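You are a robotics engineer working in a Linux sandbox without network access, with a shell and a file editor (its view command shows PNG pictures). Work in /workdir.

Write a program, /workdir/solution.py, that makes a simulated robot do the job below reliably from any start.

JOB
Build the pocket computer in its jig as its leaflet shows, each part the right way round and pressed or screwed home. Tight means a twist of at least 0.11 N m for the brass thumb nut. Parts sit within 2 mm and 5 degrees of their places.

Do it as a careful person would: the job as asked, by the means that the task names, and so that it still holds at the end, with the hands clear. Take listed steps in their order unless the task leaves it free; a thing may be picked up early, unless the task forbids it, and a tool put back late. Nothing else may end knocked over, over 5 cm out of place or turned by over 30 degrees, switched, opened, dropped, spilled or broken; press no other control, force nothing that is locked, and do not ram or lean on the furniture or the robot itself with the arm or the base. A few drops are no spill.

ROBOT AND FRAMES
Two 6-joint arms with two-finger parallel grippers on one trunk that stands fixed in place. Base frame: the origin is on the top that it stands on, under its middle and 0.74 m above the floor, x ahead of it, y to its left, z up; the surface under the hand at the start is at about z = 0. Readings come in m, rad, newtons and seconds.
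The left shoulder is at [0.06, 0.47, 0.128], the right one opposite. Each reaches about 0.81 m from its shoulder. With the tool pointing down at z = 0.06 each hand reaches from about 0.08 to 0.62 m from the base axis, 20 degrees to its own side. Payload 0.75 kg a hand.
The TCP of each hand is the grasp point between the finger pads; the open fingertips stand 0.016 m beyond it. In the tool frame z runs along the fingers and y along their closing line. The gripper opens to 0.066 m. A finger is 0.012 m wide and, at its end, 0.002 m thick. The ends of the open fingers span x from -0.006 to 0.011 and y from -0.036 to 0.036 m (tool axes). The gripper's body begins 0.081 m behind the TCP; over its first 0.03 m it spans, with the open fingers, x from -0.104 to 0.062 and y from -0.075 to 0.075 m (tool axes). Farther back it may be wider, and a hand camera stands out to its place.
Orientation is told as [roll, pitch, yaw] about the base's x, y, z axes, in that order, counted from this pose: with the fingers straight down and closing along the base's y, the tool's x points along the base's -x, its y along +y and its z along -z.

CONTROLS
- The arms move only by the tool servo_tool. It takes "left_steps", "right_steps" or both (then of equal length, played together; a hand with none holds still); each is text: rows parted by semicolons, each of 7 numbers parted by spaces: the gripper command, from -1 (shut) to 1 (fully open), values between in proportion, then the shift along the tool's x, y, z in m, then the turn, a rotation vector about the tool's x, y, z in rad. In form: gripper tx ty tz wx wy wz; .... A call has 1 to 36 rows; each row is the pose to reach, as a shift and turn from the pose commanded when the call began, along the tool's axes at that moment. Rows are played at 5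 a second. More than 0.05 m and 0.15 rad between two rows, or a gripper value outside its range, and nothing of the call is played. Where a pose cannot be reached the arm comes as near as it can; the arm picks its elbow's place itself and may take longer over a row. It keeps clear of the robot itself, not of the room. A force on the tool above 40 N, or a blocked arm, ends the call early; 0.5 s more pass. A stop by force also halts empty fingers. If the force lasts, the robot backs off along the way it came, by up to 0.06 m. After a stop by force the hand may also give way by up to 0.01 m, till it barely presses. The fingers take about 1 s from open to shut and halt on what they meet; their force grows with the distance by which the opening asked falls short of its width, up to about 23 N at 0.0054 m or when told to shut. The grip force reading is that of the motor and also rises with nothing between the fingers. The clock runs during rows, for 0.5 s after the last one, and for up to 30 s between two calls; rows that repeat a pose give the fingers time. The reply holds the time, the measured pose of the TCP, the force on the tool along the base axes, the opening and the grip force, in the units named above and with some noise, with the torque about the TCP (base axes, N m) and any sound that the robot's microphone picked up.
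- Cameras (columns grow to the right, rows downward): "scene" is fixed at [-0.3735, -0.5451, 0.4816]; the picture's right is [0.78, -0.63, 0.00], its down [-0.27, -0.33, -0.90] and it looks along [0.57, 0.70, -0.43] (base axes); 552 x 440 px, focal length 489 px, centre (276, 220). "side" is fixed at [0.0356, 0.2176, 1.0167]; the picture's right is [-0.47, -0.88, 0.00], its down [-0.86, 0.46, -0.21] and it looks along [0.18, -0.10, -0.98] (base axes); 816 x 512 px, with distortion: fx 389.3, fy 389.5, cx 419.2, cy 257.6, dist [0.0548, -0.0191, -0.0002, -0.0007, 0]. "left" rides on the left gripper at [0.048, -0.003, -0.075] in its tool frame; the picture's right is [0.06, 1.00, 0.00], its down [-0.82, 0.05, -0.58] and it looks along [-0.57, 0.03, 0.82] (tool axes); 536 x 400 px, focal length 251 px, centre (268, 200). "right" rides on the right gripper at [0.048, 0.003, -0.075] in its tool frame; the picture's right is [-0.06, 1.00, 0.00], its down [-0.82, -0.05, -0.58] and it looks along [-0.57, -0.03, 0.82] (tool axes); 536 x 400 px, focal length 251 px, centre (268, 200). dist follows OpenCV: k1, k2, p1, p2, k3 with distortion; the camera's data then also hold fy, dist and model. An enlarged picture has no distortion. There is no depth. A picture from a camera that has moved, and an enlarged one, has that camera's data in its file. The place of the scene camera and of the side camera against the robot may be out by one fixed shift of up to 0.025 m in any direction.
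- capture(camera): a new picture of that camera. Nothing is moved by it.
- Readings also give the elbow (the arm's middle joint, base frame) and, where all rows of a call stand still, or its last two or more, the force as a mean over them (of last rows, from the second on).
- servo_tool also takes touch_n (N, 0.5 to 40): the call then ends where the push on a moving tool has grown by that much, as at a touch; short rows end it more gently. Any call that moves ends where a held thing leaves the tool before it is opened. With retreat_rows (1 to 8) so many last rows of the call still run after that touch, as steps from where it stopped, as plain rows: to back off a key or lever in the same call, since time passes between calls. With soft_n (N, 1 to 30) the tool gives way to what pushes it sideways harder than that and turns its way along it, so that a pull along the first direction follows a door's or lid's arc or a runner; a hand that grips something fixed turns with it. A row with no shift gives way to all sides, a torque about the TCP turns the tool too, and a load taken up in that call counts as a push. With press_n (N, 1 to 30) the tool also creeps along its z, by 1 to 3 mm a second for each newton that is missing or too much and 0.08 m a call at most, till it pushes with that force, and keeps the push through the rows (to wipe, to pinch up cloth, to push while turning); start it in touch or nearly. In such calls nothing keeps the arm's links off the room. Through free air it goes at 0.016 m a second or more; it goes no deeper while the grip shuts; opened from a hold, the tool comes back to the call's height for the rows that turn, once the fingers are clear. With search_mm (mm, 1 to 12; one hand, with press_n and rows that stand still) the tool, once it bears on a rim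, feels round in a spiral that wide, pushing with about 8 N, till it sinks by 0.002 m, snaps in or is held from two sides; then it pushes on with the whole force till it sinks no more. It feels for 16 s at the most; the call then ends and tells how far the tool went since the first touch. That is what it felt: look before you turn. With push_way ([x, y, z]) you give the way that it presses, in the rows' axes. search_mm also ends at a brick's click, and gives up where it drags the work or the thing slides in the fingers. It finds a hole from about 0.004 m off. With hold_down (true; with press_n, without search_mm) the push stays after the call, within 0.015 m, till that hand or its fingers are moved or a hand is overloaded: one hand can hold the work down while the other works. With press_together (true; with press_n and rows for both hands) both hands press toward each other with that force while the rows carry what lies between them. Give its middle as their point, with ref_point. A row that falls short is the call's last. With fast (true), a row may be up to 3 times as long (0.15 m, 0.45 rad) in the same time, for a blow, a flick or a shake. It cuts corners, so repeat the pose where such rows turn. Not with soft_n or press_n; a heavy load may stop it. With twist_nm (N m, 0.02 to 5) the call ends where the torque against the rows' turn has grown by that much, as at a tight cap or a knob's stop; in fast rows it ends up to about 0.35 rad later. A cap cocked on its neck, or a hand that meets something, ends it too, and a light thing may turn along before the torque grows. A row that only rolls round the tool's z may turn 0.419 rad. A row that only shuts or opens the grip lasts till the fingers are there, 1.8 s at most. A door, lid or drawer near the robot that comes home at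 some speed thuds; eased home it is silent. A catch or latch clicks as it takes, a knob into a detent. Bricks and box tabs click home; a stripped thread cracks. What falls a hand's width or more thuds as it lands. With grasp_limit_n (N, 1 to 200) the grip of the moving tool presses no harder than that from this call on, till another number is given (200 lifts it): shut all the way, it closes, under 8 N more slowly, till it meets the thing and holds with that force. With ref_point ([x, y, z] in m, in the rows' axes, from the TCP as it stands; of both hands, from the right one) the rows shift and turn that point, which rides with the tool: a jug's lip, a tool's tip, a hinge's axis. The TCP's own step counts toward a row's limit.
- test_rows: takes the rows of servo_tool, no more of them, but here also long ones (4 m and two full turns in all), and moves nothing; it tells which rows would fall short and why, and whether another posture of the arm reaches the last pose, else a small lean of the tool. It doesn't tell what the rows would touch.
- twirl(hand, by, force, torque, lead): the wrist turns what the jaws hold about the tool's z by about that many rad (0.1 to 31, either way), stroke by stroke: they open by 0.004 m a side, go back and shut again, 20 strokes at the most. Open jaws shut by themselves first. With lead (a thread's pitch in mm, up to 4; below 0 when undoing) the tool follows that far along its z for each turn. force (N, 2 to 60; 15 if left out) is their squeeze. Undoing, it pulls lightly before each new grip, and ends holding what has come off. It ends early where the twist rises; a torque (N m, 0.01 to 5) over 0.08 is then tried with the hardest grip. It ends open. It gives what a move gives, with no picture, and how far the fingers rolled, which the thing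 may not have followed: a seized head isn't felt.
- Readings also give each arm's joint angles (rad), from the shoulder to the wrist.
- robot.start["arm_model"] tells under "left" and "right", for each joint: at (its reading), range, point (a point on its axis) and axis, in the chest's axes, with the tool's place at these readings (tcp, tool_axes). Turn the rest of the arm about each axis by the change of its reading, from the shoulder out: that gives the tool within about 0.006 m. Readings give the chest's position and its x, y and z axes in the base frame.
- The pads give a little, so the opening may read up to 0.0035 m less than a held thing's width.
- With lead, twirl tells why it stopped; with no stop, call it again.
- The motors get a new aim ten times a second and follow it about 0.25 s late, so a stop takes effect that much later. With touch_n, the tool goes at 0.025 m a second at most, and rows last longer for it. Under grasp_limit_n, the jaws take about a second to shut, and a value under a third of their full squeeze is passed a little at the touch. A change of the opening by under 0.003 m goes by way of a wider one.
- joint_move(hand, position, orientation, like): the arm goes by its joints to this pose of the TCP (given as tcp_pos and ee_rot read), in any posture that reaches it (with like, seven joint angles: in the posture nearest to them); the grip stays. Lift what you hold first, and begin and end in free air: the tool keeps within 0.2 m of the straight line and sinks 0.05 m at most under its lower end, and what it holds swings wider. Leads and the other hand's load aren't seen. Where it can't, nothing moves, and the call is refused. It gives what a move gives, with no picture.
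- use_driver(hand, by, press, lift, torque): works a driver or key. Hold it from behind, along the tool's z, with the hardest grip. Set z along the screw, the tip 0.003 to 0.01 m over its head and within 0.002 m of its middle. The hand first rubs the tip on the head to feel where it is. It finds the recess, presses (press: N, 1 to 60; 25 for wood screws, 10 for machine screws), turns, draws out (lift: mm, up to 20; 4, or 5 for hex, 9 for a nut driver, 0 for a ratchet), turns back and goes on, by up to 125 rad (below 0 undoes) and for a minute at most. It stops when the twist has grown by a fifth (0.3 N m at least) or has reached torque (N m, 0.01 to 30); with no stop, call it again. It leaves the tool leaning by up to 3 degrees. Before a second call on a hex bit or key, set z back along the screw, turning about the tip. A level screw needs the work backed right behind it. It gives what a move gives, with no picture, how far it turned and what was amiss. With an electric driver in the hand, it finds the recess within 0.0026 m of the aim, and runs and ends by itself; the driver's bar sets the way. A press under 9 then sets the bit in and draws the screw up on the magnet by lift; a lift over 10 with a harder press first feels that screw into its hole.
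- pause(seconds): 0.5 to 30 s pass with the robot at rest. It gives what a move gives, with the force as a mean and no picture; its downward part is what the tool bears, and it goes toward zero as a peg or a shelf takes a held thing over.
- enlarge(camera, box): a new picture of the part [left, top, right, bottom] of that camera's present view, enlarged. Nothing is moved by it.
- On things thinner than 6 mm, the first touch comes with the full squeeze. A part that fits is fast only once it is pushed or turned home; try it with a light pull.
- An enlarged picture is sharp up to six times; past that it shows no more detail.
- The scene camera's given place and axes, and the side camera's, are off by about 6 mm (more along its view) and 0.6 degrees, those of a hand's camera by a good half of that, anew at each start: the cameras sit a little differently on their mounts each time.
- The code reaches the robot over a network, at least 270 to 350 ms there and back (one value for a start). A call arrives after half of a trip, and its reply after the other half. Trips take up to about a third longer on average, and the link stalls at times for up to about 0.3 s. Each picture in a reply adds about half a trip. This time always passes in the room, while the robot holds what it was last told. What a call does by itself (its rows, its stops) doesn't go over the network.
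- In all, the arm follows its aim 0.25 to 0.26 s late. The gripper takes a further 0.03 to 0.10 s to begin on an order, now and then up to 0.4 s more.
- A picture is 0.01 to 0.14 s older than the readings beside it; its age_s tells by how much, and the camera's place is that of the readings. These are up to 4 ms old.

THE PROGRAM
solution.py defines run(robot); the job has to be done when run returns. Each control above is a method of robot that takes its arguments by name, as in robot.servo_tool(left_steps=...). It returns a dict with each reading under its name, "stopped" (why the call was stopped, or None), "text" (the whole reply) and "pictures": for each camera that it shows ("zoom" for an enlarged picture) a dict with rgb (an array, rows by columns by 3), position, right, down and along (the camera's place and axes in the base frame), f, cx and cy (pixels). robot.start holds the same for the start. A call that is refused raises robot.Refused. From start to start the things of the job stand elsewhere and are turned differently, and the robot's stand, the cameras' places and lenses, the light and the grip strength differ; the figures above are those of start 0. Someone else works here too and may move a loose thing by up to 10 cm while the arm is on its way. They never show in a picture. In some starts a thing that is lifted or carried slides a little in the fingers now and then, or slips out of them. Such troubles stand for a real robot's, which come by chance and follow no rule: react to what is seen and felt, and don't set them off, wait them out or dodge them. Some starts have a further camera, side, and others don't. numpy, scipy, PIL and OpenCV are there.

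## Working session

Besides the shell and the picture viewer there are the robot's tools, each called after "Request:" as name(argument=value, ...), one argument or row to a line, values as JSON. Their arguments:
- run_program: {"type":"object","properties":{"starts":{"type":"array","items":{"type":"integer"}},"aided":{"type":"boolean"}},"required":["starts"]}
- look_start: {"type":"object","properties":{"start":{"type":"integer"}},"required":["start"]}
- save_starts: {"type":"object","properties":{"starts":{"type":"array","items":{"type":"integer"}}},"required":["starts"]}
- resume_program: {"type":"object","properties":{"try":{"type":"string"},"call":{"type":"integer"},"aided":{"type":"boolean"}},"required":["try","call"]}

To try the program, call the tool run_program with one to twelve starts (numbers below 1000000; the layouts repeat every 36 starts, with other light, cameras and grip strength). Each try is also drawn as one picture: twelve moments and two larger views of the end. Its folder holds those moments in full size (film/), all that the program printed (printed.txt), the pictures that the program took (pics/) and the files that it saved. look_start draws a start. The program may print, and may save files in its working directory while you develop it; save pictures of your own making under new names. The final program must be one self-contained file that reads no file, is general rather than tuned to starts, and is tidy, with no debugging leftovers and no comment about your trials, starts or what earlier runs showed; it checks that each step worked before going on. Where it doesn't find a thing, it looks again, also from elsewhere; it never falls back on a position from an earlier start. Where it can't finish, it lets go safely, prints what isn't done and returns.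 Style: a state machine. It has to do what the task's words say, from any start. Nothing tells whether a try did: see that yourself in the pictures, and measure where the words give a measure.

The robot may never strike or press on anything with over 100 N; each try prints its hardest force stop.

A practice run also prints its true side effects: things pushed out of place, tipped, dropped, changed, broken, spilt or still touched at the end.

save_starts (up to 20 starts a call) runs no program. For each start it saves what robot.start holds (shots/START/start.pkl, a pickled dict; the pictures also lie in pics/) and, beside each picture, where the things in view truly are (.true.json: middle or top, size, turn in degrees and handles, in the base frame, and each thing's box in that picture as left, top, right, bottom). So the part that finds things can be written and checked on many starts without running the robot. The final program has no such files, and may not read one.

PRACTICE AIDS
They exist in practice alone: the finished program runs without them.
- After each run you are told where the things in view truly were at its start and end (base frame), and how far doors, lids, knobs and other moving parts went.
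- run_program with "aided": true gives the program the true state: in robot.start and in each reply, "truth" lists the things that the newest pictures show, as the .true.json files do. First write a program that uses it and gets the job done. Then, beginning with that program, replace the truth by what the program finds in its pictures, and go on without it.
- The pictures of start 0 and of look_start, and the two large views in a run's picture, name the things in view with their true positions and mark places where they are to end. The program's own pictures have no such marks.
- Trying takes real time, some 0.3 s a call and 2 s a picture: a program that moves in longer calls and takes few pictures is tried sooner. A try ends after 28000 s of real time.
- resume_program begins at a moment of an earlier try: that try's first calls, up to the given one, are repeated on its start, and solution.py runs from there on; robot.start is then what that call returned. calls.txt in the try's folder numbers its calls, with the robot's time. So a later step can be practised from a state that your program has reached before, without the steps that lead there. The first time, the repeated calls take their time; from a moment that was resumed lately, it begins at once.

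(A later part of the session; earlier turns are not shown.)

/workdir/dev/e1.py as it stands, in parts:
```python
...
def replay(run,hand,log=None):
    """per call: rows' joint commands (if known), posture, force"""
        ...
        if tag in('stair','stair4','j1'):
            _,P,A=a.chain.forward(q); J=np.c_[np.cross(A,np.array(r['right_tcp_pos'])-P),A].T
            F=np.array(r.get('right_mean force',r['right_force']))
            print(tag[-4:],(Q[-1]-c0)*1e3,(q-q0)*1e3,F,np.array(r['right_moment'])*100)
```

```bash
cd /workdir/dev; cat > e2.py <<'E'
from e1 import *
R=replay('011_start1','right'); last=None
for i,tag,Q,q,r,a in R:
    if tag in('stair','press'):
        if tag!=last: q0=q;c0=Q[-1];p0=np.array(r['right_tcp_pos']); print(q,(c0-q)*1e3,p0*1e3,r['text'][:100])
        last=tag
        F=np.array(r.get('right_mean force',r['right_force']))
        print(r['time_s'],(Q[-1]-c0)*1e3,(q-q0)*1e3,F,(np.array(r['right_tcp_pos'])-p0)*1e3,r['stopped'] or '')
E
python e2.py | sed 's/  */ /g'
```

```text
[ 1.2 0.5 1.3 0.0 1.4 1.2] [ 0.4 -19.9 -7.3 -1.2 -3.3 0.4] [ 244.9 -19.3 102.1] time_s: 10.7
left_tcp_pos: [0.2602, 0.3805, 0.2003]
left_ee_rot: [-0.002, -0.004, -0.003]
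left_force
10.7 [ 0.0 0.0 0.0 0.0 0.0 0.0] [ 0.0 0.0 0.0 0.0 0.0 0.0] [ 0.2 -0.2 -0.1] [ 0.0 0.0 0.0] 
11.7 [ 0.0 -0.0 0.0 -0.0 -0.0 0.0] [ -0.2 -1.0 1.7 0.8 -2.5 -0.4] [ 0.2 0.3 -1.3] [ 0.0 0.1 0.0] 
12.7 [ 0.0 0.0 -0.0 -0.0 0.0 0.0] [ -0.2 -1.1 1.4 0.8 -2.2 -0.4] [ 0.2 -0.6 -0.6] [ 0.0 0.1 0.1] 
13.7 [ 1.5 -0.0 -0.0 1.5 1.5 1.5] [ 0.0 -0.1 -0.2 -0.0 0.3 0.0] [ -0.3 -1.8 -1.5] [ 0.0 0.0 0.1] 
14.8 [ 3.0 -0.0 0.0 3.0 3.0 3.0] [ 0.0 -0.1 -0.2 -0.0 0.3 0.0] [ 2.0 1.9 -0.1] [ 0.0 0.0 0.1] 
15.8 [ 4.5 -0.0 0.0 4.5 4.5 4.5] [ 0.4 -0.4 0.2 -0.0 0.1 2.4] [ 3.7 5.4 1.6] [ -0.2 0.0 0.1] 
16.8 [ 6.0 -0.0 0.0 6.0 6.0 6.0] [ 0.2 -1.3 1.9 0.8 -2.4 2.0] [ 3.0 5.4 0.1] [ -0.2 0.1 0.1] 
17.8 [ 7.5 -0.0 0.0 7.5 7.5 7.5] [ 2.2 -1.4 1.3 0.1 7.7 5.1] [ -1.4 -4.5 -1.0] [ -1.7 -1.3 0.3] 
18.9 [ 9.0 -0.0 0.0 9.0 9.0 9.0] [ 5.3 -2.0 2.9 0.2 6.7 8.3] [ -0.2 -2.8 -1.3] [ -3.2 -0.9 0.1] 
19.9 [ 10.5 -0.0 0.0 10.5 10.5 10.5] [ 5.6 -1.9 2.2 7.4 5.8 7.1] [ 1.1 1.2 -0.1] [ -4.5 0.0 0.3] 
20.9 [ 12.0 -0.0 0.0 12.0 12.0 12.0] [ 6.6 -0.7 0.1 7.4 6.7 8.0] [ 2.9 5.5 0.2] [ -4.8 0.5 0.3] 
21.9 [ 13.5 -0.0 0.0 13.5 13.5 13.5] [ 7.7 -2.3 2.8 8.5 8.1 11.0] [ -0.8 -1.9 -1.8] [ -5.9 -0.1 0.3] 
23.0 [ 15.0 0.0 -0.0 15.0 15.0 15.0] [ 9.8 -1.2 0.3 8.8 17.1 13.0] [ -1.2 -4.9 -1.0] [ -7.3 -0.8 0.5] 
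24.0 [ 13.5 0.0 -0.0 13.5 13.5 13.5] [ 11.1 -2.5 2.2 7.6 14.0 12.5] [ -0.6 -1.9 0.3] [ -7.6 -0.5 0.6] 
25.0 [ 12.0 0.0 -0.0 12.0 12.0 12.0] [ 11.2 -1.9 0.8 7.6 14.7 12.6] [ -2.6 -7.0 -1.2] [ -7.6 -0.3 0.7] 
26.0 [ 10.5 0.0 -0.0 10.5 10.5 10.5] [ 11.1 -1.4 0.3 7.8 6.2 12.5] [ 2.2 4.1 1.4] [ -6.9 1.4 0.6] 
27.1 [ 9.0 0.0 -0.0 9.0 9.0 9.0] [ 11.1 -1.4 0.3 7.8 6.2 12.5] [ 0.1 1.1 0.6] [ -6.9 1.4 0.6] 
28.1 [ 7.5 0.0 -0.0 7.5 7.5 7.5] [ 11.1 -1.4 0.3 7.8 6.2 12.5] [ 0.2 2.9 0.7] [ -6.9 1.4 0.6] 
29.1 [ 6.0 0.0 -0.0 6.0 6.0 6.0] [ 10.9 -1.2 0.0 7.8 6.3 12.3] [ -1.1 -1.3 -1.2] [ -6.8 1.4 0.6] 
30.1 [ 4.5 0.0 -0.0 4.5 4.5 4.5] [ 8.4 -1.8 0.9 7.8 6.0 9.8] [ -2.5 -4.5 -1.5] [ -5.7 0.8 0.6] 
31.2 [ 3.0 0.0 -0.0 3.0 3.0 3.0] [ 8.2 -2.5 1.7 -1.2 -1.9 9.5] [ 0.2 1.7 0.5] [ -3.5 1.4 0.7] 
32.2 [ 1.5 0.0 -0.0 1.5 1.5 1.5] [ 6.6 -1.7 0.5 0.7 -0.6 6.5] [ -0.6 0.4 0.5] [ -3.1 1.3 0.7] 
33.2 [ -0.0 -0.0 -0.0 0.0 0.0 -0.0] [ 6.8 -1.0 -0.4 0.7 -0.5 6.6] [ -0.7 0.9 0.0] [ -3.1 1.5 0.6] 
34.2 [ -0.0 3.0 -0.0 0.0 0.0 -0.0] [ 6.9 -1.5 0.4 -0.4 -3.4 6.9] [ 0.5 1.7 1.1] [ -2.8 1.8 0.6] 
35.3 [ -0.0 6.0 -0.0 0.0 0.0 -0.0] [ 6.6 -2.3 2.5 -0.4 -10.1 6.7] [ 1.1 5.1 2.6] [ -2.4 2.5 0.4] 
36.3 [ -0.0 9.0 -0.0 0.0 0.0 -0.0] [ 6.1 0.9 0.9 -1.9 2.8 6.5] [ -4.2 -8.5 -0.6] [ -2.7 0.2 -0.7] 
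37.3 [ -0.0 12.0 -0.0 0.0 0.0 -0.0] [ 5.2 1.4 1.4 -1.3 -7.7 3.5] [ 1.0 2.5 2.8] [ -1.7 1.9 -1.1] 
38.3 [ -0.0 15.0 -0.0 0.0 0.0 -0.0] [ 5.8 2.4 2.5 -3.1 -2.9 4.4] [ -3.3 -4.3 -0.4] [ -2.1 0.7 -1.9] 
39.4 [ -0.0 18.0 -0.0 0.0 0.0 -0.0] [ 4.9 7.9 0.9 -2.7 -2.3 3.4] [ -2.5 -3.5 1.0] [ -1.7 0.7 -4.1] 
40.4 [ -0.0 21.0 -0.0 0.0 0.0 -0.0] [ 5.1 6.3 4.2 -3.1 -8.5 3.8] [ -1.2 -0.6 3.0] [ -1.6 1.1 -4.3] 
41.4 [ -0.0 18.0 -0.0 0.0 0.0 -0.0] [ 5.3 7.2 3.5 -3.8 -6.7 4.1] [ -2.3 -2.1 0.9] [ -1.6 0.9 -4.5] 
42.4 [ -0.0 15.0 -0.0 0.0 0.0 -0.0] [ 4.9 7.3 2.8 -3.1 -2.8 3.6] [ -3.1 -4.5 -0.7] [ -1.8 0.3 -4.4] 
43.5 [ -0.0 12.0 -0.0 0.0 0.0 -0.0] [ 4.7 8.3 1.3 -2.7 -3.1 5.2] [ -0.8 0.9 -0.1] [ -1.6 0.7 -4.4] 
44.5 [ -0.0 9.0 0.0 0.0 -0.0 -0.0] [ 4.3 8.5 0.8 -2.0 0.6 4.7] [ -2.1 -3.6 -1.2] [ -1.8 0.1 -4.4] 
45.5 [ -0.0 6.0 0.0 0.0 -0.0 -0.0] [ 4.1 7.5 2.3 -2.0 0.3 4.5] [ -1.3 -2.3 -0.1] [ -1.8 -0.2 -4.3] 
46.5 [ -0.0 3.0 0.0 0.0 -0.0 -0.0] [ 4.7 8.1 0.9 -3.9 0.3 5.5] [ -1.3 -1.0 -2.9] [ -1.6 0.1 -4.2] 
47.6 [ -0.0 -0.0 0.0 0.0 -0.0 -0.0] [ 3.9 7.8 1.1 -2.7 3.0 4.5] [ -0.4 -0.7 -2.4] [ -1.7 -0.5 -4.1] 
48.6 [ -0.0 -3.0 0.0 0.0 -0.0 -0.0] [ 4.1 8.4 -0.2 -1.9 -3.5 4.5] [ 3.2 7.7 -0.4] [ -1.3 1.1 -4.0] 
49.6 [ -0.0 -6.0 0.0 0.0 -0.0 -0.0] [ 3.7 6.5 1.9 -0.8 -1.1 1.9] [ 0.4 3.4 -2.9] [ -1.7 0.2 -3.7] 
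50.6 [ -0.0 -9.0 0.0 0.0 -0.0 -0.0] [ 3.1 6.3 1.2 0.3 2.4 1.0] [ 0.8 3.4 -3.3] [ -1.8 -0.3 -3.4] 
51.6 [ -0.0 -12.0 0.0 0.0 -0.0 -0.0] [ 3.4 0.4 -0.3 -0.4 -4.6 3.5] [ 3.1 10.1 -0.2] [ -1.1 1.5 -0.1] 
52.7 [ -0.0 -15.0 0.0 0.0 -0.0 -0.0] [ 3.3 -1.6 0.7 -0.4 -3.5 3.4] [ 3.5 7.4 -2.2] [ -1.2 1.1 0.6] 
53.7 [ -0.0 -18.0 0.0 0.0 -0.0 -0.0] [ 3.4 -2.6 -0.0 -1.1 0.1 3.6] [ 1.7 6.0 -2.5] [ -1.3 0.6 1.3] 
54.7 [ -0.0 -21.0 0.0 0.0 -0.0 -0.0] [ 3.1 -8.6 1.3 -0.5 -4.8 2.2] [ 2.7 8.8 -0.9] [ -1.0 1.3 3.8] 
55.8 [ -0.0 -18.0 0.0 0.0 -0.0 -0.0] [ 2.7 -10.1 0.8 -0.5 -2.8 1.8] [ 1.7 4.3 -0.6] [ -0.9 1.0 4.7] 
56.8 [ -0.0 -15.0 0.0 0.0 -0.0 -0.0] [ 2.9 -10.4 0.6 -1.3 -5.8 3.1] [ 3.6 8.9 1.3] [ -0.6 1.6 4.9] 
57.8 [ -0.0 -12.0 0.0 0.0 -0.0 -0.0] [ 2.4 -10.5 0.4 -0.1 -2.9 1.4] [ 2.3 5.9 0.6] [ -0.8 1.1 5.0] 
58.8 [ -0.0 -9.0 -0.0 0.0 0.0 -0.0] [ 3.1 -10.6 0.6 -2.0 -3.7 3.5] [ -0.2 1.1 -0.3] [ -0.7 1.2 5.0] 
59.9 [ -0.0 -6.0 -0.0 0.0 0.0 -0.0] [ 2.4 -11.6 2.3 -0.5 -8.2 2.4] [ 1.2 3.0 0.9] [ -0.5 1.6 5.0] 
60.9 [ -0.0 -3.0 -0.0 0.0 0.0 -0.0] [ 2.1 -11.0 1.3 1.0 -6.1 1.8] [ 0.4 1.2 0.8] [ -0.7 1.5 5.0] 
61.9 [ -0.0 0.0 -0.0 0.0 0.0 -0.0] [ 2.2 -11.4 2.3 -3.1 -7.3 2.8] [ 1.0 1.3 0.5] [ 0.0 1.2 4.9] 
62.9 [ -0.0 0.0 3.0 0.0 0.0 -0.0] [ 2.2 -11.2 3.0 -0.1 -4.8 2.2] [ -0.7 -0.2 1.4] [ -0.8 0.8 4.6] 
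63.9 [ -0.0 0.0 6.0 0.0 0.0 -0.0] [ 2.1 -11.2 4.6 -0.5 -5.5 2.2] [ 1.7 2.5 3.0] [ -0.8 0.5 4.1] 
65.0 [ -0.0 0.0 9.0 0.0 0.0 -0.0] [ 2.3 -9.1 2.5 -1.7 2.7 2.7] [ -0.5 -1.6 1.4] [ -1.1 -0.6 3.7] 
66.0 [ -0.0 0.0 12.0 0.0 0.0 -0.0] [ 2.2 -9.3 3.4 -1.7 1.9 2.6] [ -0.3 0.8 3.5] [ -1.1 -0.7 3.5] 
67.0 [ -0.0 0.0 15.0 0.0 0.0 -0.0] [ 2.1 -10.3 12.0 -2.1 -4.6 2.5] [ 1.4 3.3 1.9] [ -1.3 -1.6 1.5] 
68.0 [ -0.0 0.0 18.0 0.0 0.0 -0.0] [ 2.4 -11.1 16.0 -3.1 -2.9 2.1] [ -1.3 -2.3 0.7] [ -1.8 -2.9 0.7] 
69.1 [ -0.0 0.0 21.0 0.0 0.0 -0.0] [ 2.5 -9.7 18.4 -3.8 -4.9 2.3] [ 0.7 3.2 2.9] [ -1.8 -3.2 -0.7] 
70.1 [ -0.0 0.0 18.0 0.0 0.0 -0.0] [ 2.6 -8.9 17.7 -4.6 -3.1 3.6] [ -0.2 -1.2 0.6] [ -1.8 -3.4 -0.9] 
71.1 [ -0.0 0.0 15.0 0.0 0.0 -0.0] [ 2.3 -8.2 17.0 -2.7 -2.3 2.9] [ -0.9 -3.0 -0.6] [ -2.0 -3.3 -1.0] 
72.1 [ -0.0 0.0 12.0 0.0 0.0 -0.0] [ 1.8 -8.7 17.4 -1.9 -4.1 2.2] [ -1.2 -2.9 -0.4] [ -1.8 -3.1 -0.9] 
73.2 [ -0.0 0.0 9.0 0.0 0.0 -0.0] [ 1.9 -8.3 16.9 -1.9 -3.9 2.3] [ -2.1 -4.6 -0.6] [ -1.8 -3.0 -0.9] 
74.2 [ -0.0 0.0 6.0 0.0 0.0 -0.0] [ 1.7 -9.8 15.8 -1.9 -1.4 2.1] [ -3.4 -6.3 -1.8] [ -1.8 -3.2 0.1] 
75.2 [ -0.0 0.0 3.0 0.0 0.0 -0.0] [ 2.0 -9.9 9.8 -2.3 0.2 2.5] [ -3.2 -9.1 -2.0] [ -1.4 -2.0 1.9] 
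76.2 [ -0.0 0.0 -0.0 0.0 0.0 -0.0] [ 1.9 -8.9 6.9 -1.9 1.3 2.3] [ -3.7 -7.7 -1.2] [ -1.2 -1.5 2.3] 
77.3 [ -0.0 0.0 -3.0 0.0 0.0 -0.0] [ 1.8 -7.6 -0.1 -2.3 2.4 2.2] [ -3.6 -10.3 -1.1] [ -0.5 -0.1 3.7] 
78.3 [ -0.0 0.0 -6.0 0.0 0.0 -0.0] [ 1.7 -7.1 -0.8 -2.4 0.5 2.2] [ -3.0 -8.1 -1.4] [ -0.2 0.4 3.7] 
79.3 [ -0.0 0.0 -9.0 0.0 0.0 -0.0] [ 1.4 -6.7 -4.1 -2.0 2.5 1.8] [ -3.7 -7.8 -2.2] [ 0.0 0.8 4.5] 
80.5 [ -0.0 0.0 -12.0 -0.0 0.0 -0.0] [ 1.6 -6.9 -7.6 -1.3 4.3 1.8] [ -3.5 -7.1 -1.6] [ 0.0 1.4 5.6] 
81.5 [ -0.0 0.0 -15.0 0.0 0.0 -0.0] [ 1.7 -7.5 -7.4 -2.5 -5.5 2.1] [ -0.7 0.0 0.2] [ 0.9 3.1 5.9] 
82.5 [ -0.0 -0.0 -18.0 0.0 -0.0 -0.0] [ 1.7 -7.5 -7.4 -2.5 -5.5 2.1] [ -1.7 -4.1 -0.4] [ 0.9 3.1 5.9] 
83.6 [ -0.0 0.0 -21.0 0.0 0.0 -0.0] [ 1.3 -6.2 -14.0 -2.5 -0.2 1.8] [ -3.0 -8.9 -1.6] [ 1.3 3.6 7.2] 
84.6 [ -0.0 0.0 -18.0 0.0 0.0 -0.0] [ 1.1 -6.8 -14.8 -1.8 -0.8 1.3] [ -1.0 -4.0 -0.2] [ 1.4 3.9 7.7] 
85.6 [ -0.0 0.0 -15.0 0.0 0.0 -0.0] [ 1.8 -7.8 -13.7 -2.5 -4.3 2.1] [ 1.7 1.5 1.1] [ 1.4 4.4 7.9] 
86.6 [ -0.0 0.0 -12.0 0.0 0.0 -0.0] [ 1.8 -7.3 -13.8 -2.1 -5.7 2.1] [ 0.7 4.2 2.6] [ 1.4 4.7 7.7] 
87.7 [ -0.0 0.0 -9.0 0.0 0.0 -0.0] [ 1.3 -7.4 -6.9 -1.4 -8.9 1.4] [ 1.4 4.5 2.0] [ 1.1 3.6 5.7] 
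88.7 [ -0.0 0.0 -6.0 0.0 0.0 -0.0] [ 1.6 -6.5 -6.7 -1.2 -7.8 0.7] [ 1.2 4.6 1.8] [ 0.8 3.4 5.2] 
89.7 [ -0.0 0.0 -3.0 0.0 0.0 -0.0] [ 1.2 -6.9 -3.8 -1.3 0.5 1.4] [ -1.2 -3.0 1.0] [ 0.1 1.1 4.5] 
90.7 [ -0.0 0.0 -0.0 0.0 0.0 -0.0] [ 1.4 -6.7 -3.9 -2.4 -2.3 0.9] [ 1.2 4.3 2.6] [ 0.4 1.6 4.4] 
[ 0.9 0.5 1.5 -0.0 1.1 0.9] [ -0.7 -16.4 -7.0 1.3 -2.5 -0.8] [ 359.7 -111.2 23.2] time_s: 97.0
left_tcp_pos: [0.2597, 0.3802, 0.1997]
left_ee_rot: [-0.002, -0.002, -0.003]
left_force
97.0 [ 0.0 0.0 0.0 0.0 0.0 0.0] [ 0.0 0.0 0.0 0.0 0.0 0.0] [ -2.7 -2.5 -0.7] [ 0.0 0.0 0.0] 
98.1 [ -0.0 5.0 -0.0 0.0 0.0 -0.0] [ 0.5 -1.6 2.4 -0.6 -6.4 1.8] [ -0.6 -0.4 1.3] [ 0.3 0.6 0.1] 
99.1 [ -0.0 10.0 -0.0 -0.0 0.0 -0.0] [ -0.1 -1.1 1.9 0.9 -7.9 1.5] [ 1.4 -0.2 2.0] [ 0.6 0.9 0.0] 
100.2 [ -0.0 15.0 -0.0 -0.0 0.0 -0.0] [ 0.3 4.6 2.0 0.0 -6.6 2.3] [ -2.4 -1.1 1.8] [ 0.0 0.2 -2.7] 
101.2 [ -0.0 20.0 -0.0 -0.0 0.0 -0.0] [ 0.3 10.3 2.2 0.7 -5.4 2.0] [ -2.0 -3.2 1.3] [ -0.7 -0.4 -5.4] 
102.2 [ -0.0 25.0 -0.0 -0.0 0.0 -0.0] [ 0.1 14.9 1.6 0.6 -3.1 1.8] [ -3.1 -4.5 1.3] [ -1.1 -1.1 -7.4] 
103.2 [ -0.0 30.0 -0.0 -0.0 0.0 0.0] [ 0.6 17.6 1.1 -0.9 -3.7 3.0] [ -4.1 -4.5 3.2] [ -1.1 -1.1 -8.5] 
104.3 [ -0.0 35.0 -0.0 -0.0 0.0 0.0] [ 0.3 18.0 0.4 -0.0 -2.7 2.2] [ -3.8 -5.9 6.0] [ -1.1 -1.1 -8.5] 
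105.4 [ -0.0 40.0 -0.0 -0.0 0.0 0.0] [ 0.2 19.7 -2.6 0.3 1.3 2.9] [ -4.8 -6.2 7.0] [ -1.1 -1.1 -8.5] 
106.4 [ -0.0 45.0 -0.0 -0.0 0.0 0.0] [ 0.2 19.7 -2.6 0.3 1.3 2.9] [ -4.7 -4.9 11.7] [ -1.1 -1.1 -8.5] 
107.5 [ -0.0 50.0 -0.0 -0.0 0.0 0.0] [ -0.1 22.4 -7.4 0.7 7.6 1.4] [ -5.6 -7.6 13.3] [ -1.0 -1.1 -8.5] 
108.5 [ 0.0 55.0 -0.0 -0.0 0.0 0.0] [ 0.1 23.6 -9.8 0.1 11.0 1.8] [ -2.8 -3.4 18.1] [ -1.0 -1.1 -8.4] 
109.5 [ 0.0 60.0 0.0 -0.0 0.0 0.0] [ 0.1 23.6 -9.8 0.1 11.0 1.8] [ -3.9 -5.5 19.3] [ -1.0 -1.1 -8.4] 
110.6 [ 0.0 65.0 0.0 -0.0 -0.0 0.0] [ 0.1 25.1 -12.4 -0.4 14.3 2.1] [ -8.0 -9.9 21.0] [ -0.9 -1.1 -8.4] 
111.6 [ 0.0 65.0 5.0 -0.0 -0.0 0.0] [ 0.1 25.1 -12.4 -0.4 14.3 2.1] [ -2.2 -1.4 23.9] [ -0.9 -1.1 -8.4] 
112.6 [ 0.0 65.0 10.0 -0.0 -0.0 0.0] [ -0.3 22.0 -7.0 0.7 7.7 1.2] [ 0.2 -1.1 24.9] [ -1.0 -1.2 -8.4] 
113.7 [ 0.0 65.0 15.0 -0.0 -0.0 0.0] [ 0.4 21.3 -5.7 -1.0 5.8 2.7] [ 0.0 1.0 25.1] [ -1.0 -1.2 -8.4] 
114.7 [ 0.0 65.0 20.0 -0.0 -0.0 0.0] [ 0.2 19.9 -3.4 -0.4 2.7 2.2] [ 1.7 3.0 24.9] [ -1.0 -1.2 -8.4] 
115.8 [ 0.0 65.0 25.0 -0.0 -0.0 0.0] [ 0.2 19.9 -3.4 -0.4 2.7 2.2] [ -0.3 0.7 23.9] [ -1.0 -1.2 -8.4] 
116.8 [ 0.0 65.0 30.0 -0.0 -0.0 0.0] [ 0.4 18.5 -0.8 -1.4 -0.5 3.0] [ -0.7 -0.7 25.2] [ -1.0 -1.3 -8.4] 
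117.8 [ 0.0 65.0 25.0 -0.0 -0.0 0.0] [ 0.6 18.4 -0.4 -1.4 -0.9 3.1] [ 2.0 3.2 26.5] [ -1.1 -1.3 -8.5] 
118.8 [ 0.0 65.0 20.0 -0.0 -0.0 0.0] [ 0.7 18.5 -0.9 -1.4 -0.4 3.3] [ -3.8 -2.7 22.1] [ -1.1 -1.2 -8.4] 
119.9 [ 0.0 65.0 15.0 -0.0 -0.0 0.0] [ 0.5 18.7 -1.2 -1.4 -0.3 3.1] [ -2.8 -2.6 23.7] [ -1.0 -1.2 -8.4] 
120.9 [ 0.0 65.0 10.0 -0.0 -0.0 0.0] [ 0.1 21.6 -6.4 -0.1 6.8 2.0] [ -5.7 -7.2 20.7] [ -1.0 -1.2 -8.4] 
122.0 [ 0.0 65.0 5.0 -0.0 -0.0 0.0] [ 0.1 21.6 -6.4 -0.1 6.8 2.0] [ -5.8 -7.7 21.4] [ -1.0 -1.2 -8.4] 
123.0 [ 0.0 65.0 0.0 -0.0 -0.0 0.0] [ 0.3 23.4 -9.4 -0.7 10.2 2.4] [ -5.8 -6.7 21.2] [ -0.9 -1.1 -8.4] 
124.0 [ 0.0 60.0 -0.0 -0.0 0.0 0.0] [ 0.3 23.5 -9.3 -0.7 10.0 2.4] [ -4.6 -4.9 20.1] [ -0.9 -1.1 -8.5] 
125.1 [ 0.0 55.0 -0.0 0.0 0.0 -0.0] [ 0.3 23.4 -9.4 -0.7 10.2 2.4] [ -7.1 -8.3 16.3] [ -0.9 -1.1 -8.4] 
126.1 [ -0.0 50.0 -0.0 0.0 0.0 -0.0] [ 0.3 23.5 -9.3 -0.7 10.0 2.4] [ -3.3 -4.5 14.8] [ -0.9 -1.1 -8.5] 
127.1 [ -0.0 45.0 -0.0 0.0 0.0 -0.0] [ 0.4 23.3 -9.0 -0.7 9.8 2.5] [ 0.4 0.1 15.0] [ -1.0 -1.1 -8.5] 
128.2 [ -0.0 40.0 -0.0 -0.0 0.0 0.0] [ 0.4 23.3 -9.0 -0.7 9.8 2.5] [ -2.5 -2.9 11.5] [ -1.0 -1.1 -8.5] 
129.2 [ -0.0 35.0 -0.0 -0.0 0.0 0.0] [ 0.3 21.3 -5.1 -0.3 4.4 2.2] [ 2.4 2.3 11.0] [ -1.0 -1.1 -8.6] 
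130.2 [ -0.0 30.0 -0.0 -0.0 0.0 0.0] [ 0.3 21.3 -5.1 -0.3 4.4 2.2] [ -1.1 -1.6 6.1] [ -1.0 -1.1 -8.6] 
131.3 [ -0.0 25.0 -0.0 -0.0 0.0 -0.0] [ 0.3 21.2 -5.2 -0.3 4.6 2.2] [ -2.3 -3.0 3.0] [ -1.0 -1.1 -8.5] 
132.3 [ -0.0 20.0 -0.0 0.0 0.0 -0.0] [ 0.3 21.3 -5.1 -0.3 4.4 2.2] [ 3.8 3.5 2.8] [ -1.0 -1.1 -8.6] 
133.3 [ -0.0 15.0 0.0 0.0 -0.0 -0.0] [ 0.3 21.3 -5.1 -0.3 4.4 2.2] [ 0.0 0.6 -0.2] [ -1.0 -1.1 -8.6] 
134.4 [ -0.0 10.0 0.0 0.0 -0.0 -0.0] [ 0.4 21.0 -3.8 0.0 -1.5 2.4] [ 3.6 6.0 -2.0] [ -0.6 -0.4 -8.8] 
135.4 [ -0.0 5.0 0.0 0.0 -0.0 -0.0] [ 0.3 20.8 -3.4 -0.0 -1.7 2.2] [ 4.3 6.4 -3.7] [ -0.6 -0.5 -8.8] 
136.4 [ -0.0 -0.0 0.0 0.0 -0.0 -0.0] [ 0.5 15.9 -4.0 -0.7 -3.3 2.8] [ 7.0 8.7 -2.4] [ 0.1 0.3 -6.4] 
137.5 [ -0.0 -5.0 0.0 0.0 -0.0 -0.0] [ -0.1 13.9 -4.1 1.0 0.1 1.4] [ 4.2 5.2 -4.2] [ -0.2 0.0 -5.4] 
```

```bash
cd /workdir && ls -la dev dev/old && wc -l dev/*.py && cat dev/geom.py dev/arm.py
```

```text
dev:
total 172
drwxr-xr-x 4 agent agent  4096 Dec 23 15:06 .
drwxr-xr-x 8 agent agent  4096 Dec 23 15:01 ..
drwxr-xr-x 2 agent agent  4096 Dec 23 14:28 __pycache__
-rw-r--r-- 1 agent agent 10667 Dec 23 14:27 arm.py
-rw-r--r-- 1 agent agent  2145 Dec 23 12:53 ba.py
-rw-r--r-- 1 agent agent  1113 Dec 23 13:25 base.py
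-rw-r--r-- 1 agent agent 10484 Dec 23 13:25 bench.py
-rw-r--r-- 1 agent agent   862 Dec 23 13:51 d0.py
-rw-r--r-- 1 agent agent   437 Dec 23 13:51 d1.py
-rw-r--r-- 1 agent agent  2239 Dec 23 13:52 d2.py
-rw-r--r-- 1 agent agent  1414 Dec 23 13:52 d3.py
-rw-r--r-- 1 agent agent   207 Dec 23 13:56 d4.py
-rw-r--r-- 1 agent agent  1038 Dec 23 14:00 d5.py
-rw-r--r-- 1 agent agent  1821 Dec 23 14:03 d6.py
-rw-r--r-- 1 agent agent  1392 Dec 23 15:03 e1.py
-rw-r--r-- 1 agent agent   419 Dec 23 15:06 e2.py
-rw-r--r-- 1 agent agent  6666 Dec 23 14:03 finder.py
-rw-r--r-- 1 agent agent  1722 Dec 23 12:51 geom.py
-rw-r--r-- 1 agent agent  5556 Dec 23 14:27 handling.py
-rw-r--r-- 1 agent agent  2431 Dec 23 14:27 harness.py
-rw-r--r-- 1 agent agent  1046 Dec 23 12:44 kin.py
-rw-r--r-- 1 agent agent  5467 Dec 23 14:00 models.py
drwxr-xr-x 2 agent agent  4096 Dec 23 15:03 old
-rw-r--r-- 1 agent agent  2618 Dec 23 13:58 parts.py
-rw-r--r-- 1 agent agent  6611 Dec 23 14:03 planner.py
-rw-r--r-- 1 agent agent  1204 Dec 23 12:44 plot.py
-rw-r--r-- 1 agent agent  2704 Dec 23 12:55 pm.py
-rw-r--r-- 1 agent agent  5186 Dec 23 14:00 seeing.py
-rw-r--r-- 1 agent agent  5904 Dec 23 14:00 solids.py
-rw-r--r-- 1 agent agent  3287 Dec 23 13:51 tools.py
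-rw-r--r-- 1 agent agent  9356 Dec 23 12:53 vision.py

dev/old:
total 240
drwxr-xr-x 2 agent agent   4096 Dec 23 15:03 .
drwxr-xr-x 4 agent agent   4096 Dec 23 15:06 ..
-rw-r--r-- 1 agent agent    833 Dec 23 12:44 an1.py
-rw-r--r-- 1 agent agent    974 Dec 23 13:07 c1.py
-rw-r--r-- 1 agent agent   2414 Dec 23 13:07 c2.py
-rw-r--r-- 1 agent agent 143994 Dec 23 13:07 cal.pkl
-rw-r--r-- 1 agent agent   1555 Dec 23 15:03 exp_pick1.py
-rw-r--r-- 1 agent agent    997 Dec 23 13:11 f1.py
-rw-r--r-- 1 agent agent   1112 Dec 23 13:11 f2.py
-rw-r--r-- 1 agent agent   2310 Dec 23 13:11 f3.py
-rw-r--r-- 1 agent agent   1960 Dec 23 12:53 jigfit.pkl
-rw-r--r-- 1 agent agent   1202 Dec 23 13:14 k1.py
-rw-r--r-- 1 agent agent   1259 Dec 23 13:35 k2.py
-rw-r--r-- 1 agent agent   1029 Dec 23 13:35 k3.py
-rw-r--r-- 1 agent agent    783 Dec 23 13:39 k4.py
-rw-r--r-- 1 agent agent    437 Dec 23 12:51 m1.py
-rw-r--r-- 1 agent agent    545 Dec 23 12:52 m2.py
-rw-r--r-- 1 agent agent   1893 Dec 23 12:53 m3.py
-rw-r--r-- 1 agent agent   1398 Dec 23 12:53 m4.py
-rw-r--r-- 1 agent agent    997 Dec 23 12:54 m5.py
-rw-r--r-- 1 agent agent    931 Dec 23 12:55 m6.py
-rw-r--r-- 1 agent agent   1559 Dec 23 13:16 ov.py
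-rw-r--r-- 1 agent agent    775 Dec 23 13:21 t1.py
-rw-r--r-- 1 agent agent    813 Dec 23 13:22 t2.py
-rw-r--r-- 1 agent agent   2123 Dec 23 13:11 xc.pkl
  206 dev/arm.py
   33 dev/ba.py
   23 dev/base.py
  206 dev/bench.py
   19 dev/d0.py
    7 dev/d1.py
   34 dev/d2.py
   21 dev/d3.py
    5 dev/d4.py
   16 dev/d5.py
   33 dev/d6.py
   22 dev/e1.py
    8 dev/e2.py
  116 dev/finder.py
   68 dev/geom.py
  118 dev/handling.py
   50 dev/harness.py
   25 dev/kin.py
  114 dev/models.py
   51 dev/parts.py
  129 dev/planner.py
   19 dev/plot.py
   36 dev/pm.py
   93 dev/seeing.py
  118 dev/solids.py
   63 dev/tools.py
  171 dev/vision.py
 1804 total
import math

import cv2
import numpy as np
from scipy.spatial.transform import Rotation

# ---------------------------------------------------------------------------- geometry

MM = 1e-3
DEG = math.pi / 180
UP = np.array([0.0, 0.0, 1.0])
TOOL_DOWN = np.diag([-1.0, 1.0, -1.0])
inv = np.linalg.inv
norm = np.linalg.norm


def turn(vector):
    return cv2.Rodrigues(np.asarray(vector, float))[0]


def turn_vector(rotation):
    return Rotation.from_matrix(rotation).as_rotvec()


def pose(rotation=None, position=(0, 0, 0)):
    result = np.eye(4)
    if rotation is not None:
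        result[:3, :3] = rotation
    result[:3, 3] = position
    return result


def flat_pose(x, y, z=0.0, yaw=0.0):
    return pose(turn((0, 0, yaw)), (x, y, z))


def step_pose(step):
    """The pose for a shift and a rotation vector."""
    return pose(turn(step[3:]), step[:3])


def pose_step(transform):
    return np.r_[transform[:3, 3], turn_vector(transform[:3, :3])]


def apply(transform, points):
    return np.asarray(points, float) @ transform[:3, :3].T + transform[:3, 3]


def yaw_of(transform):
    return math.atan2(transform[1, 0], transform[0, 0])


def wrap(angle):
    return (angle + math.pi) % (2 * math.pi) - math.pi


def adjoint(transform):
    """Carries a small step from the frame `transform` into the frame it is given in."""
    rotation, position = transform[:3, :3], transform[:3, 3]
    result = np.kron(np.eye(2), rotation)
    result[:3, 3:] = np.cross(position, rotation.T).T
    return result


def spread(shift_mm, turn_deg):
    """Covariance of a small step; each argument is one number or one for each axis."""
    return np.diag(np.r_[np.ones(3) * shift_mm * MM, np.ones(3) * turn_deg * DEG] ** 2)
from models import *
from vision import *

# ---------------------------------------------------------------------------- arms

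JOINTS = [0, 1, 3, 4, 5, 6]
OPEN = 0.066
FINGERTIP = np.array([3.7, 0.0, 16.0]) * MM


def nearest_rotation(matrix):
    left, _, right = np.linalg.svd(matrix)
    return left @ right


def camera_pose(picture):
    return pose(nearest_rotation(np.c_[picture["right"], picture["down"], picture["along"]]), picture["position"])


def reported_pose(reply, hand):
    rotation = Rotation.from_euler("xyz", reply[hand + "_ee_rot"]).as_matrix()
    return pose(rotation @ TOOL_DOWN, reply[hand + "_tcp_pos"])


class Chain:
    """The kinematics of one arm, as its motors tell them."""

    def __init__(self, model, chest):
        self.rest, self.limits = np.array(model["at"])[JOINTS], np.array(model["range"])[JOINTS]
        self.points = np.array(model["point"])[JOINTS] + chest
        self.axes = np.array(model["axis"])[JOINTS]
        self.axes /= norm(self.axes, axis=1, keepdims=True)
        self.tool = pose(nearest_rotation(np.transpose(model["tool_axes"])), np.array(model["tcp"]) + chest)

    def forward(self, angles):
        """The tool's pose, and a point and the axis of each joint."""
        rotation, shift, points, axes = np.eye(3), np.zeros(3), [], []
        for point, axis, change in zip(self.points, self.axes, angles - self.rest):
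            points.append(rotation @ point + shift)
            axes.append(rotation @ axis)
            rotation = rotation @ turn(axis * change)
            shift = points[-1] - rotation @ point
        return pose(rotation, shift) @ self.tool, np.array(points), np.array(axes)

    def solve(self, target, seed=None):
        """The joint angles for a pose, with the elbow up; None if it is out of reach."""
        if seed is None:
            wrist = apply(target @ inv(self.tool), self.points[4]) - self.points[0]
            wrist_at_rest = self.points[4] - self.points[0]
            swing = wrap(math.atan2(wrist[1], wrist[0]) - math.atan2(wrist_at_rest[1], wrist_at_rest[0]))
            roll = wrap(yaw_of(target) - yaw_of(self.tool) - swing)
            seed = self.rest + np.r_[swing * np.sign(self.axes[0, 2]), 0, 0, 0, 0, roll * np.sign(self.axes[5, 2])]
        angles = np.array(seed, float)
        for _ in range(20):
            tool, points, axes = self.forward(angles)
            miss = np.r_[target[:3, 3] - tool[:3, 3], turn_vector(target[:3, :3] @ tool[:3, :3].T)]
            if abs(miss).max() < 1e-6:
                return np.r_[angles[:5], wrap(angles[5])]
            jacobian = np.c_[np.cross(axes, tool[:3, 3] - points), axes].T
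            change = np.linalg.solve(jacobian.T @ jacobian + 1e-7 * np.eye(6), jacobian.T @ miss)
            angles += change * min(1.0, 0.5 / abs(change).max())
        return None


class Arm:
    """One arm with its camera. Poses are true ones in the base frame; postures are joint readings."""

    def __init__(self, robot, hand):
        self.robot, self.hand, self.side = robot, hand, 1 if hand == "left" else -1
        start = robot.start
        self.chain = Chain(start["arm_model"][hand], np.round(start["chest position"], 3))
        self.given_mount = inv(reported_pose(start, hand)) @ camera_pose(start["pictures"][hand])
        self.errors = np.zeros(15)      # of the joints' zeros (6), the camera's mount (6) and the arm's foot (3)
        self.slack = np.array([[0, 0, 0, 0, 0, 0], [3.5, 11.5, 9, 2.5, 2, 5]]).T * 1e-3     # bias and friction
        self.slack_covariance = np.array([np.diag([0.3 * band, 0.2 * band]) ** 2 for band in self.slack[:, 1]])
        self.grip, self.command = 1.0, None
        self.read(start)

    # -- where things are

    def tool(self, posture=None):
        posture = self.posture if posture is None else posture
        return pose(None, self.errors[12:]) @ self.chain.forward(posture + self.errors[:6])[0]

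    def mount(self):
        return step_pose(self.errors[6:12]) @ self.given_mount

    def solve(self, target):
        """The posture that puts the tool at a pose; None if there is no comfortable one."""
        posture = self.reach(target)
        if posture is None:
            return None
        low = np.maximum(self.chain.limits[:, 0] + 0.06, (-np.inf, -np.inf, 0.55, -1.2, 0.3, -np.inf))
        high = np.minimum(self.chain.limits[:, 1] - 0.06, (np.inf, np.inf, np.inf, 1.2, np.inf, np.inf))
        return posture if (posture > low).all() and (posture < high).all() else None

    def reach(self, target):
        """The posture that puts the tool at a pose, comfortable or not; None if there is none."""
        angles = self.chain.solve(pose(None, -self.errors[12:]) @ target)
        return None if angles is None else angles - self.errors[:6]

    def read(self, reply):
        self.reply, self.opening = reply, reply[self.hand + "_grip_width"]
        self.locate(reported_pose(reply, self.hand), np.array(reply[self.hand + "_joint angles"])[JOINTS])

    def locate(self, reported, near):
        posture = self.chain.solve(reported, near)
        self.posture = near if posture is None else posture

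    def look(self):
        picture = self.robot.capture(camera=self.hand)["pictures"][self.hand]
        self.locate(camera_pose(picture) @ inv(self.given_mount), self.posture)
        view = View(picture, table_colour(picture["rgb"]))
        view.posture, view.place = self.posture, self.tool() @ self.mount()
        view.fingers = (finger_shape(self.opening), inv(self.mount()))
        return view

    # -- moving

    def bias(self, posture):
        """What the command must be ahead of the posture for the joints to rest there."""
        _, points, axes = self.chain.forward(posture)
        elbow, wrist = (points[[2, 4]] - points[1]) @ np.cross(axes[1], UP)
        return self.slack[:, 0] - np.array([0, 0.030 * (wrist + elbow), 0.032 * (wrist - elbow), 0, 0, 0])

    def rebase(self):
        """Gives the arm a known command, near where it is."""
        target = self.chain.forward(self.posture + self.bias(self.posture))[0]
        self.read(self.robot.joint_move(
            hand=self.hand, position=target[:3, 3].tolist(), like=np.insert(self.posture, 2, 0).tolist(),
            orientation=Rotation.from_matrix(target[:3, :3] @ TOOL_DOWN).as_euler("xyz").tolist()))
        self.command = None if self.reply["stopped"] else target

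    def send(self, steps, **options):
        """Plays rows that are given from the present command on. False if the robot stopped early."""
        rows = ";".join(" ".join(f"{value:.6f}" for value in (self.grip, *step)) for step in steps)
        self.read(self.robot.servo_tool(**{self.hand + "_steps": rows}, **options))
        if self.reply["stopped"] or options:
            self.command = None
        elif self.command is not None:
            self.command = self.command @ step_pose(steps[-1])
        return not self.reply["stopped"]

    def play(self, commands):
        return all(self.send([pose_step(inv(self.command) @ target) for target in commands[first:first + 36]])
                   for first in range(0, len(commands), 36))

    def ask_opening(self, width):
        self.grip = float(np.clip(2 * width / OPEN - 1, -1, 1))

    def set_opening(self, width):
        self.ask_opening(width)
        self.send(np.zeros((2, 6)))

    def glide(self, waypoints, pace=1.0):
        """Moves through postures, leading each joint by its friction, and leaves the joints free of strain."""
        if self.command is None:
            self.rebase()
        corners = [self.posture] + list(waypoints)
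        path = np.vstack([np.linspace(a, b, 8, endpoint=False) for a, b in zip(corners, corners[1:])] + corners[-1:])
        tools = [self.chain.forward(posture)[0] for posture in path]
        steps = np.array([pose_step(inv(a) @ b) for a, b in zip(tools, tools[1:])])
        effort = np.r_[0, np.cumsum(np.maximum(norm(steps[:, :3], axis=1) / 0.04, norm(steps[:, 3:], axis=1) / 0.13))]
        speeds = [1.0]
        while sum(speeds) * pace < effort[-1]:
            count = len(speeds) + 1
            speeds = [min(1.0, 0.4 * (k + 1), 0.2 * 2.0 ** min(count - 1 - k, 3)) for k in range(count)]
        marks = np.r_[0, np.cumsum(speeds)] / sum(speeds) * effort[-1]
        postures = np.array([np.interp(marks, effort, column) for column in path.T]).T
        commands, lean = [], np.zeros(6)
        for before, posture in zip(postures, postures[1:]):
            lean = np.where(abs(posture - before) > 1e-5, np.sign(posture - before), lean)
            commands.append(posture + self.bias(posture) + lean * self.slack[:, 1])
        commands += [commands[-1]] * self.dwell + [postures[-1] + self.bias(postures[-1])]
        if not self.play([self.chain.forward(command)[0] for command in commands]):
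            return False
        self.learn(postures[-1] - self.posture, lean, abs(postures[-1] - postures[0]))
        return True

    dwell = 2

    def learn(self, shortfall, lean, travel):
        """Updates each moved joint's bias and friction from how far it fell short."""
        for joint in np.flatnonzero(lean):
            covariance, band = self.slack_covariance[joint], self.slack[joint, 1]
            covariance += np.diag([(0.04 + min(travel[joint], 0.25)) * band, 0.02 * band]) ** 2
            effect = np.array([1.0, lean[joint]])
            noise = (2.5e-3 + min(0.02 * travel[joint], 3e-3)) ** 2
            gain = covariance @ effect / (effect @ covariance @ effect + noise)
            self.slack[joint] += gain * np.clip(shortfall[joint], -0.01, 0.01)
            self.slack[joint, 1] = max(self.slack[joint, 1], 1e-3)
            covariance -= np.outer(gain, effect @ covariance)

    def trim(self, target, tilt=0.6 * DEG):
        """A posture that brings the fingertips to a pose, sparing waist and elbow if a slight tilt will do."""
        tool, points, axes = self.chain.forward(self.posture + self.errors[:6])
        tip = apply(tool, FINGERTIP)
        miss = np.r_[apply(target, FINGERTIP) - tip - self.errors[12:], turn_vector(target[:3, :3] @ tool[:3, :3].T)]
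        jacobian = np.c_[np.cross(axes, tip - points), axes].T
        weight = np.array([1, 1, 1, 0.01, 0.01, 0.05])
        for free in ([1, 3, 4, 5], [0, 1, 3, 4, 5], [1, 2, 3, 4, 5], [0, 1, 2, 3, 4, 5]):
            change = np.zeros(6)
            change[free] = np.linalg.lstsq(jacobian[:, free] * weight[:, None], miss * weight, rcond=None)[0]
            if norm((miss - jacobian @ change)[3:5]) < tilt:
                break
        return self.posture + change * (abs(change) * norm(jacobian[:3], axis=0) + 0.06 * abs(change) > 0.08 * MM)
```

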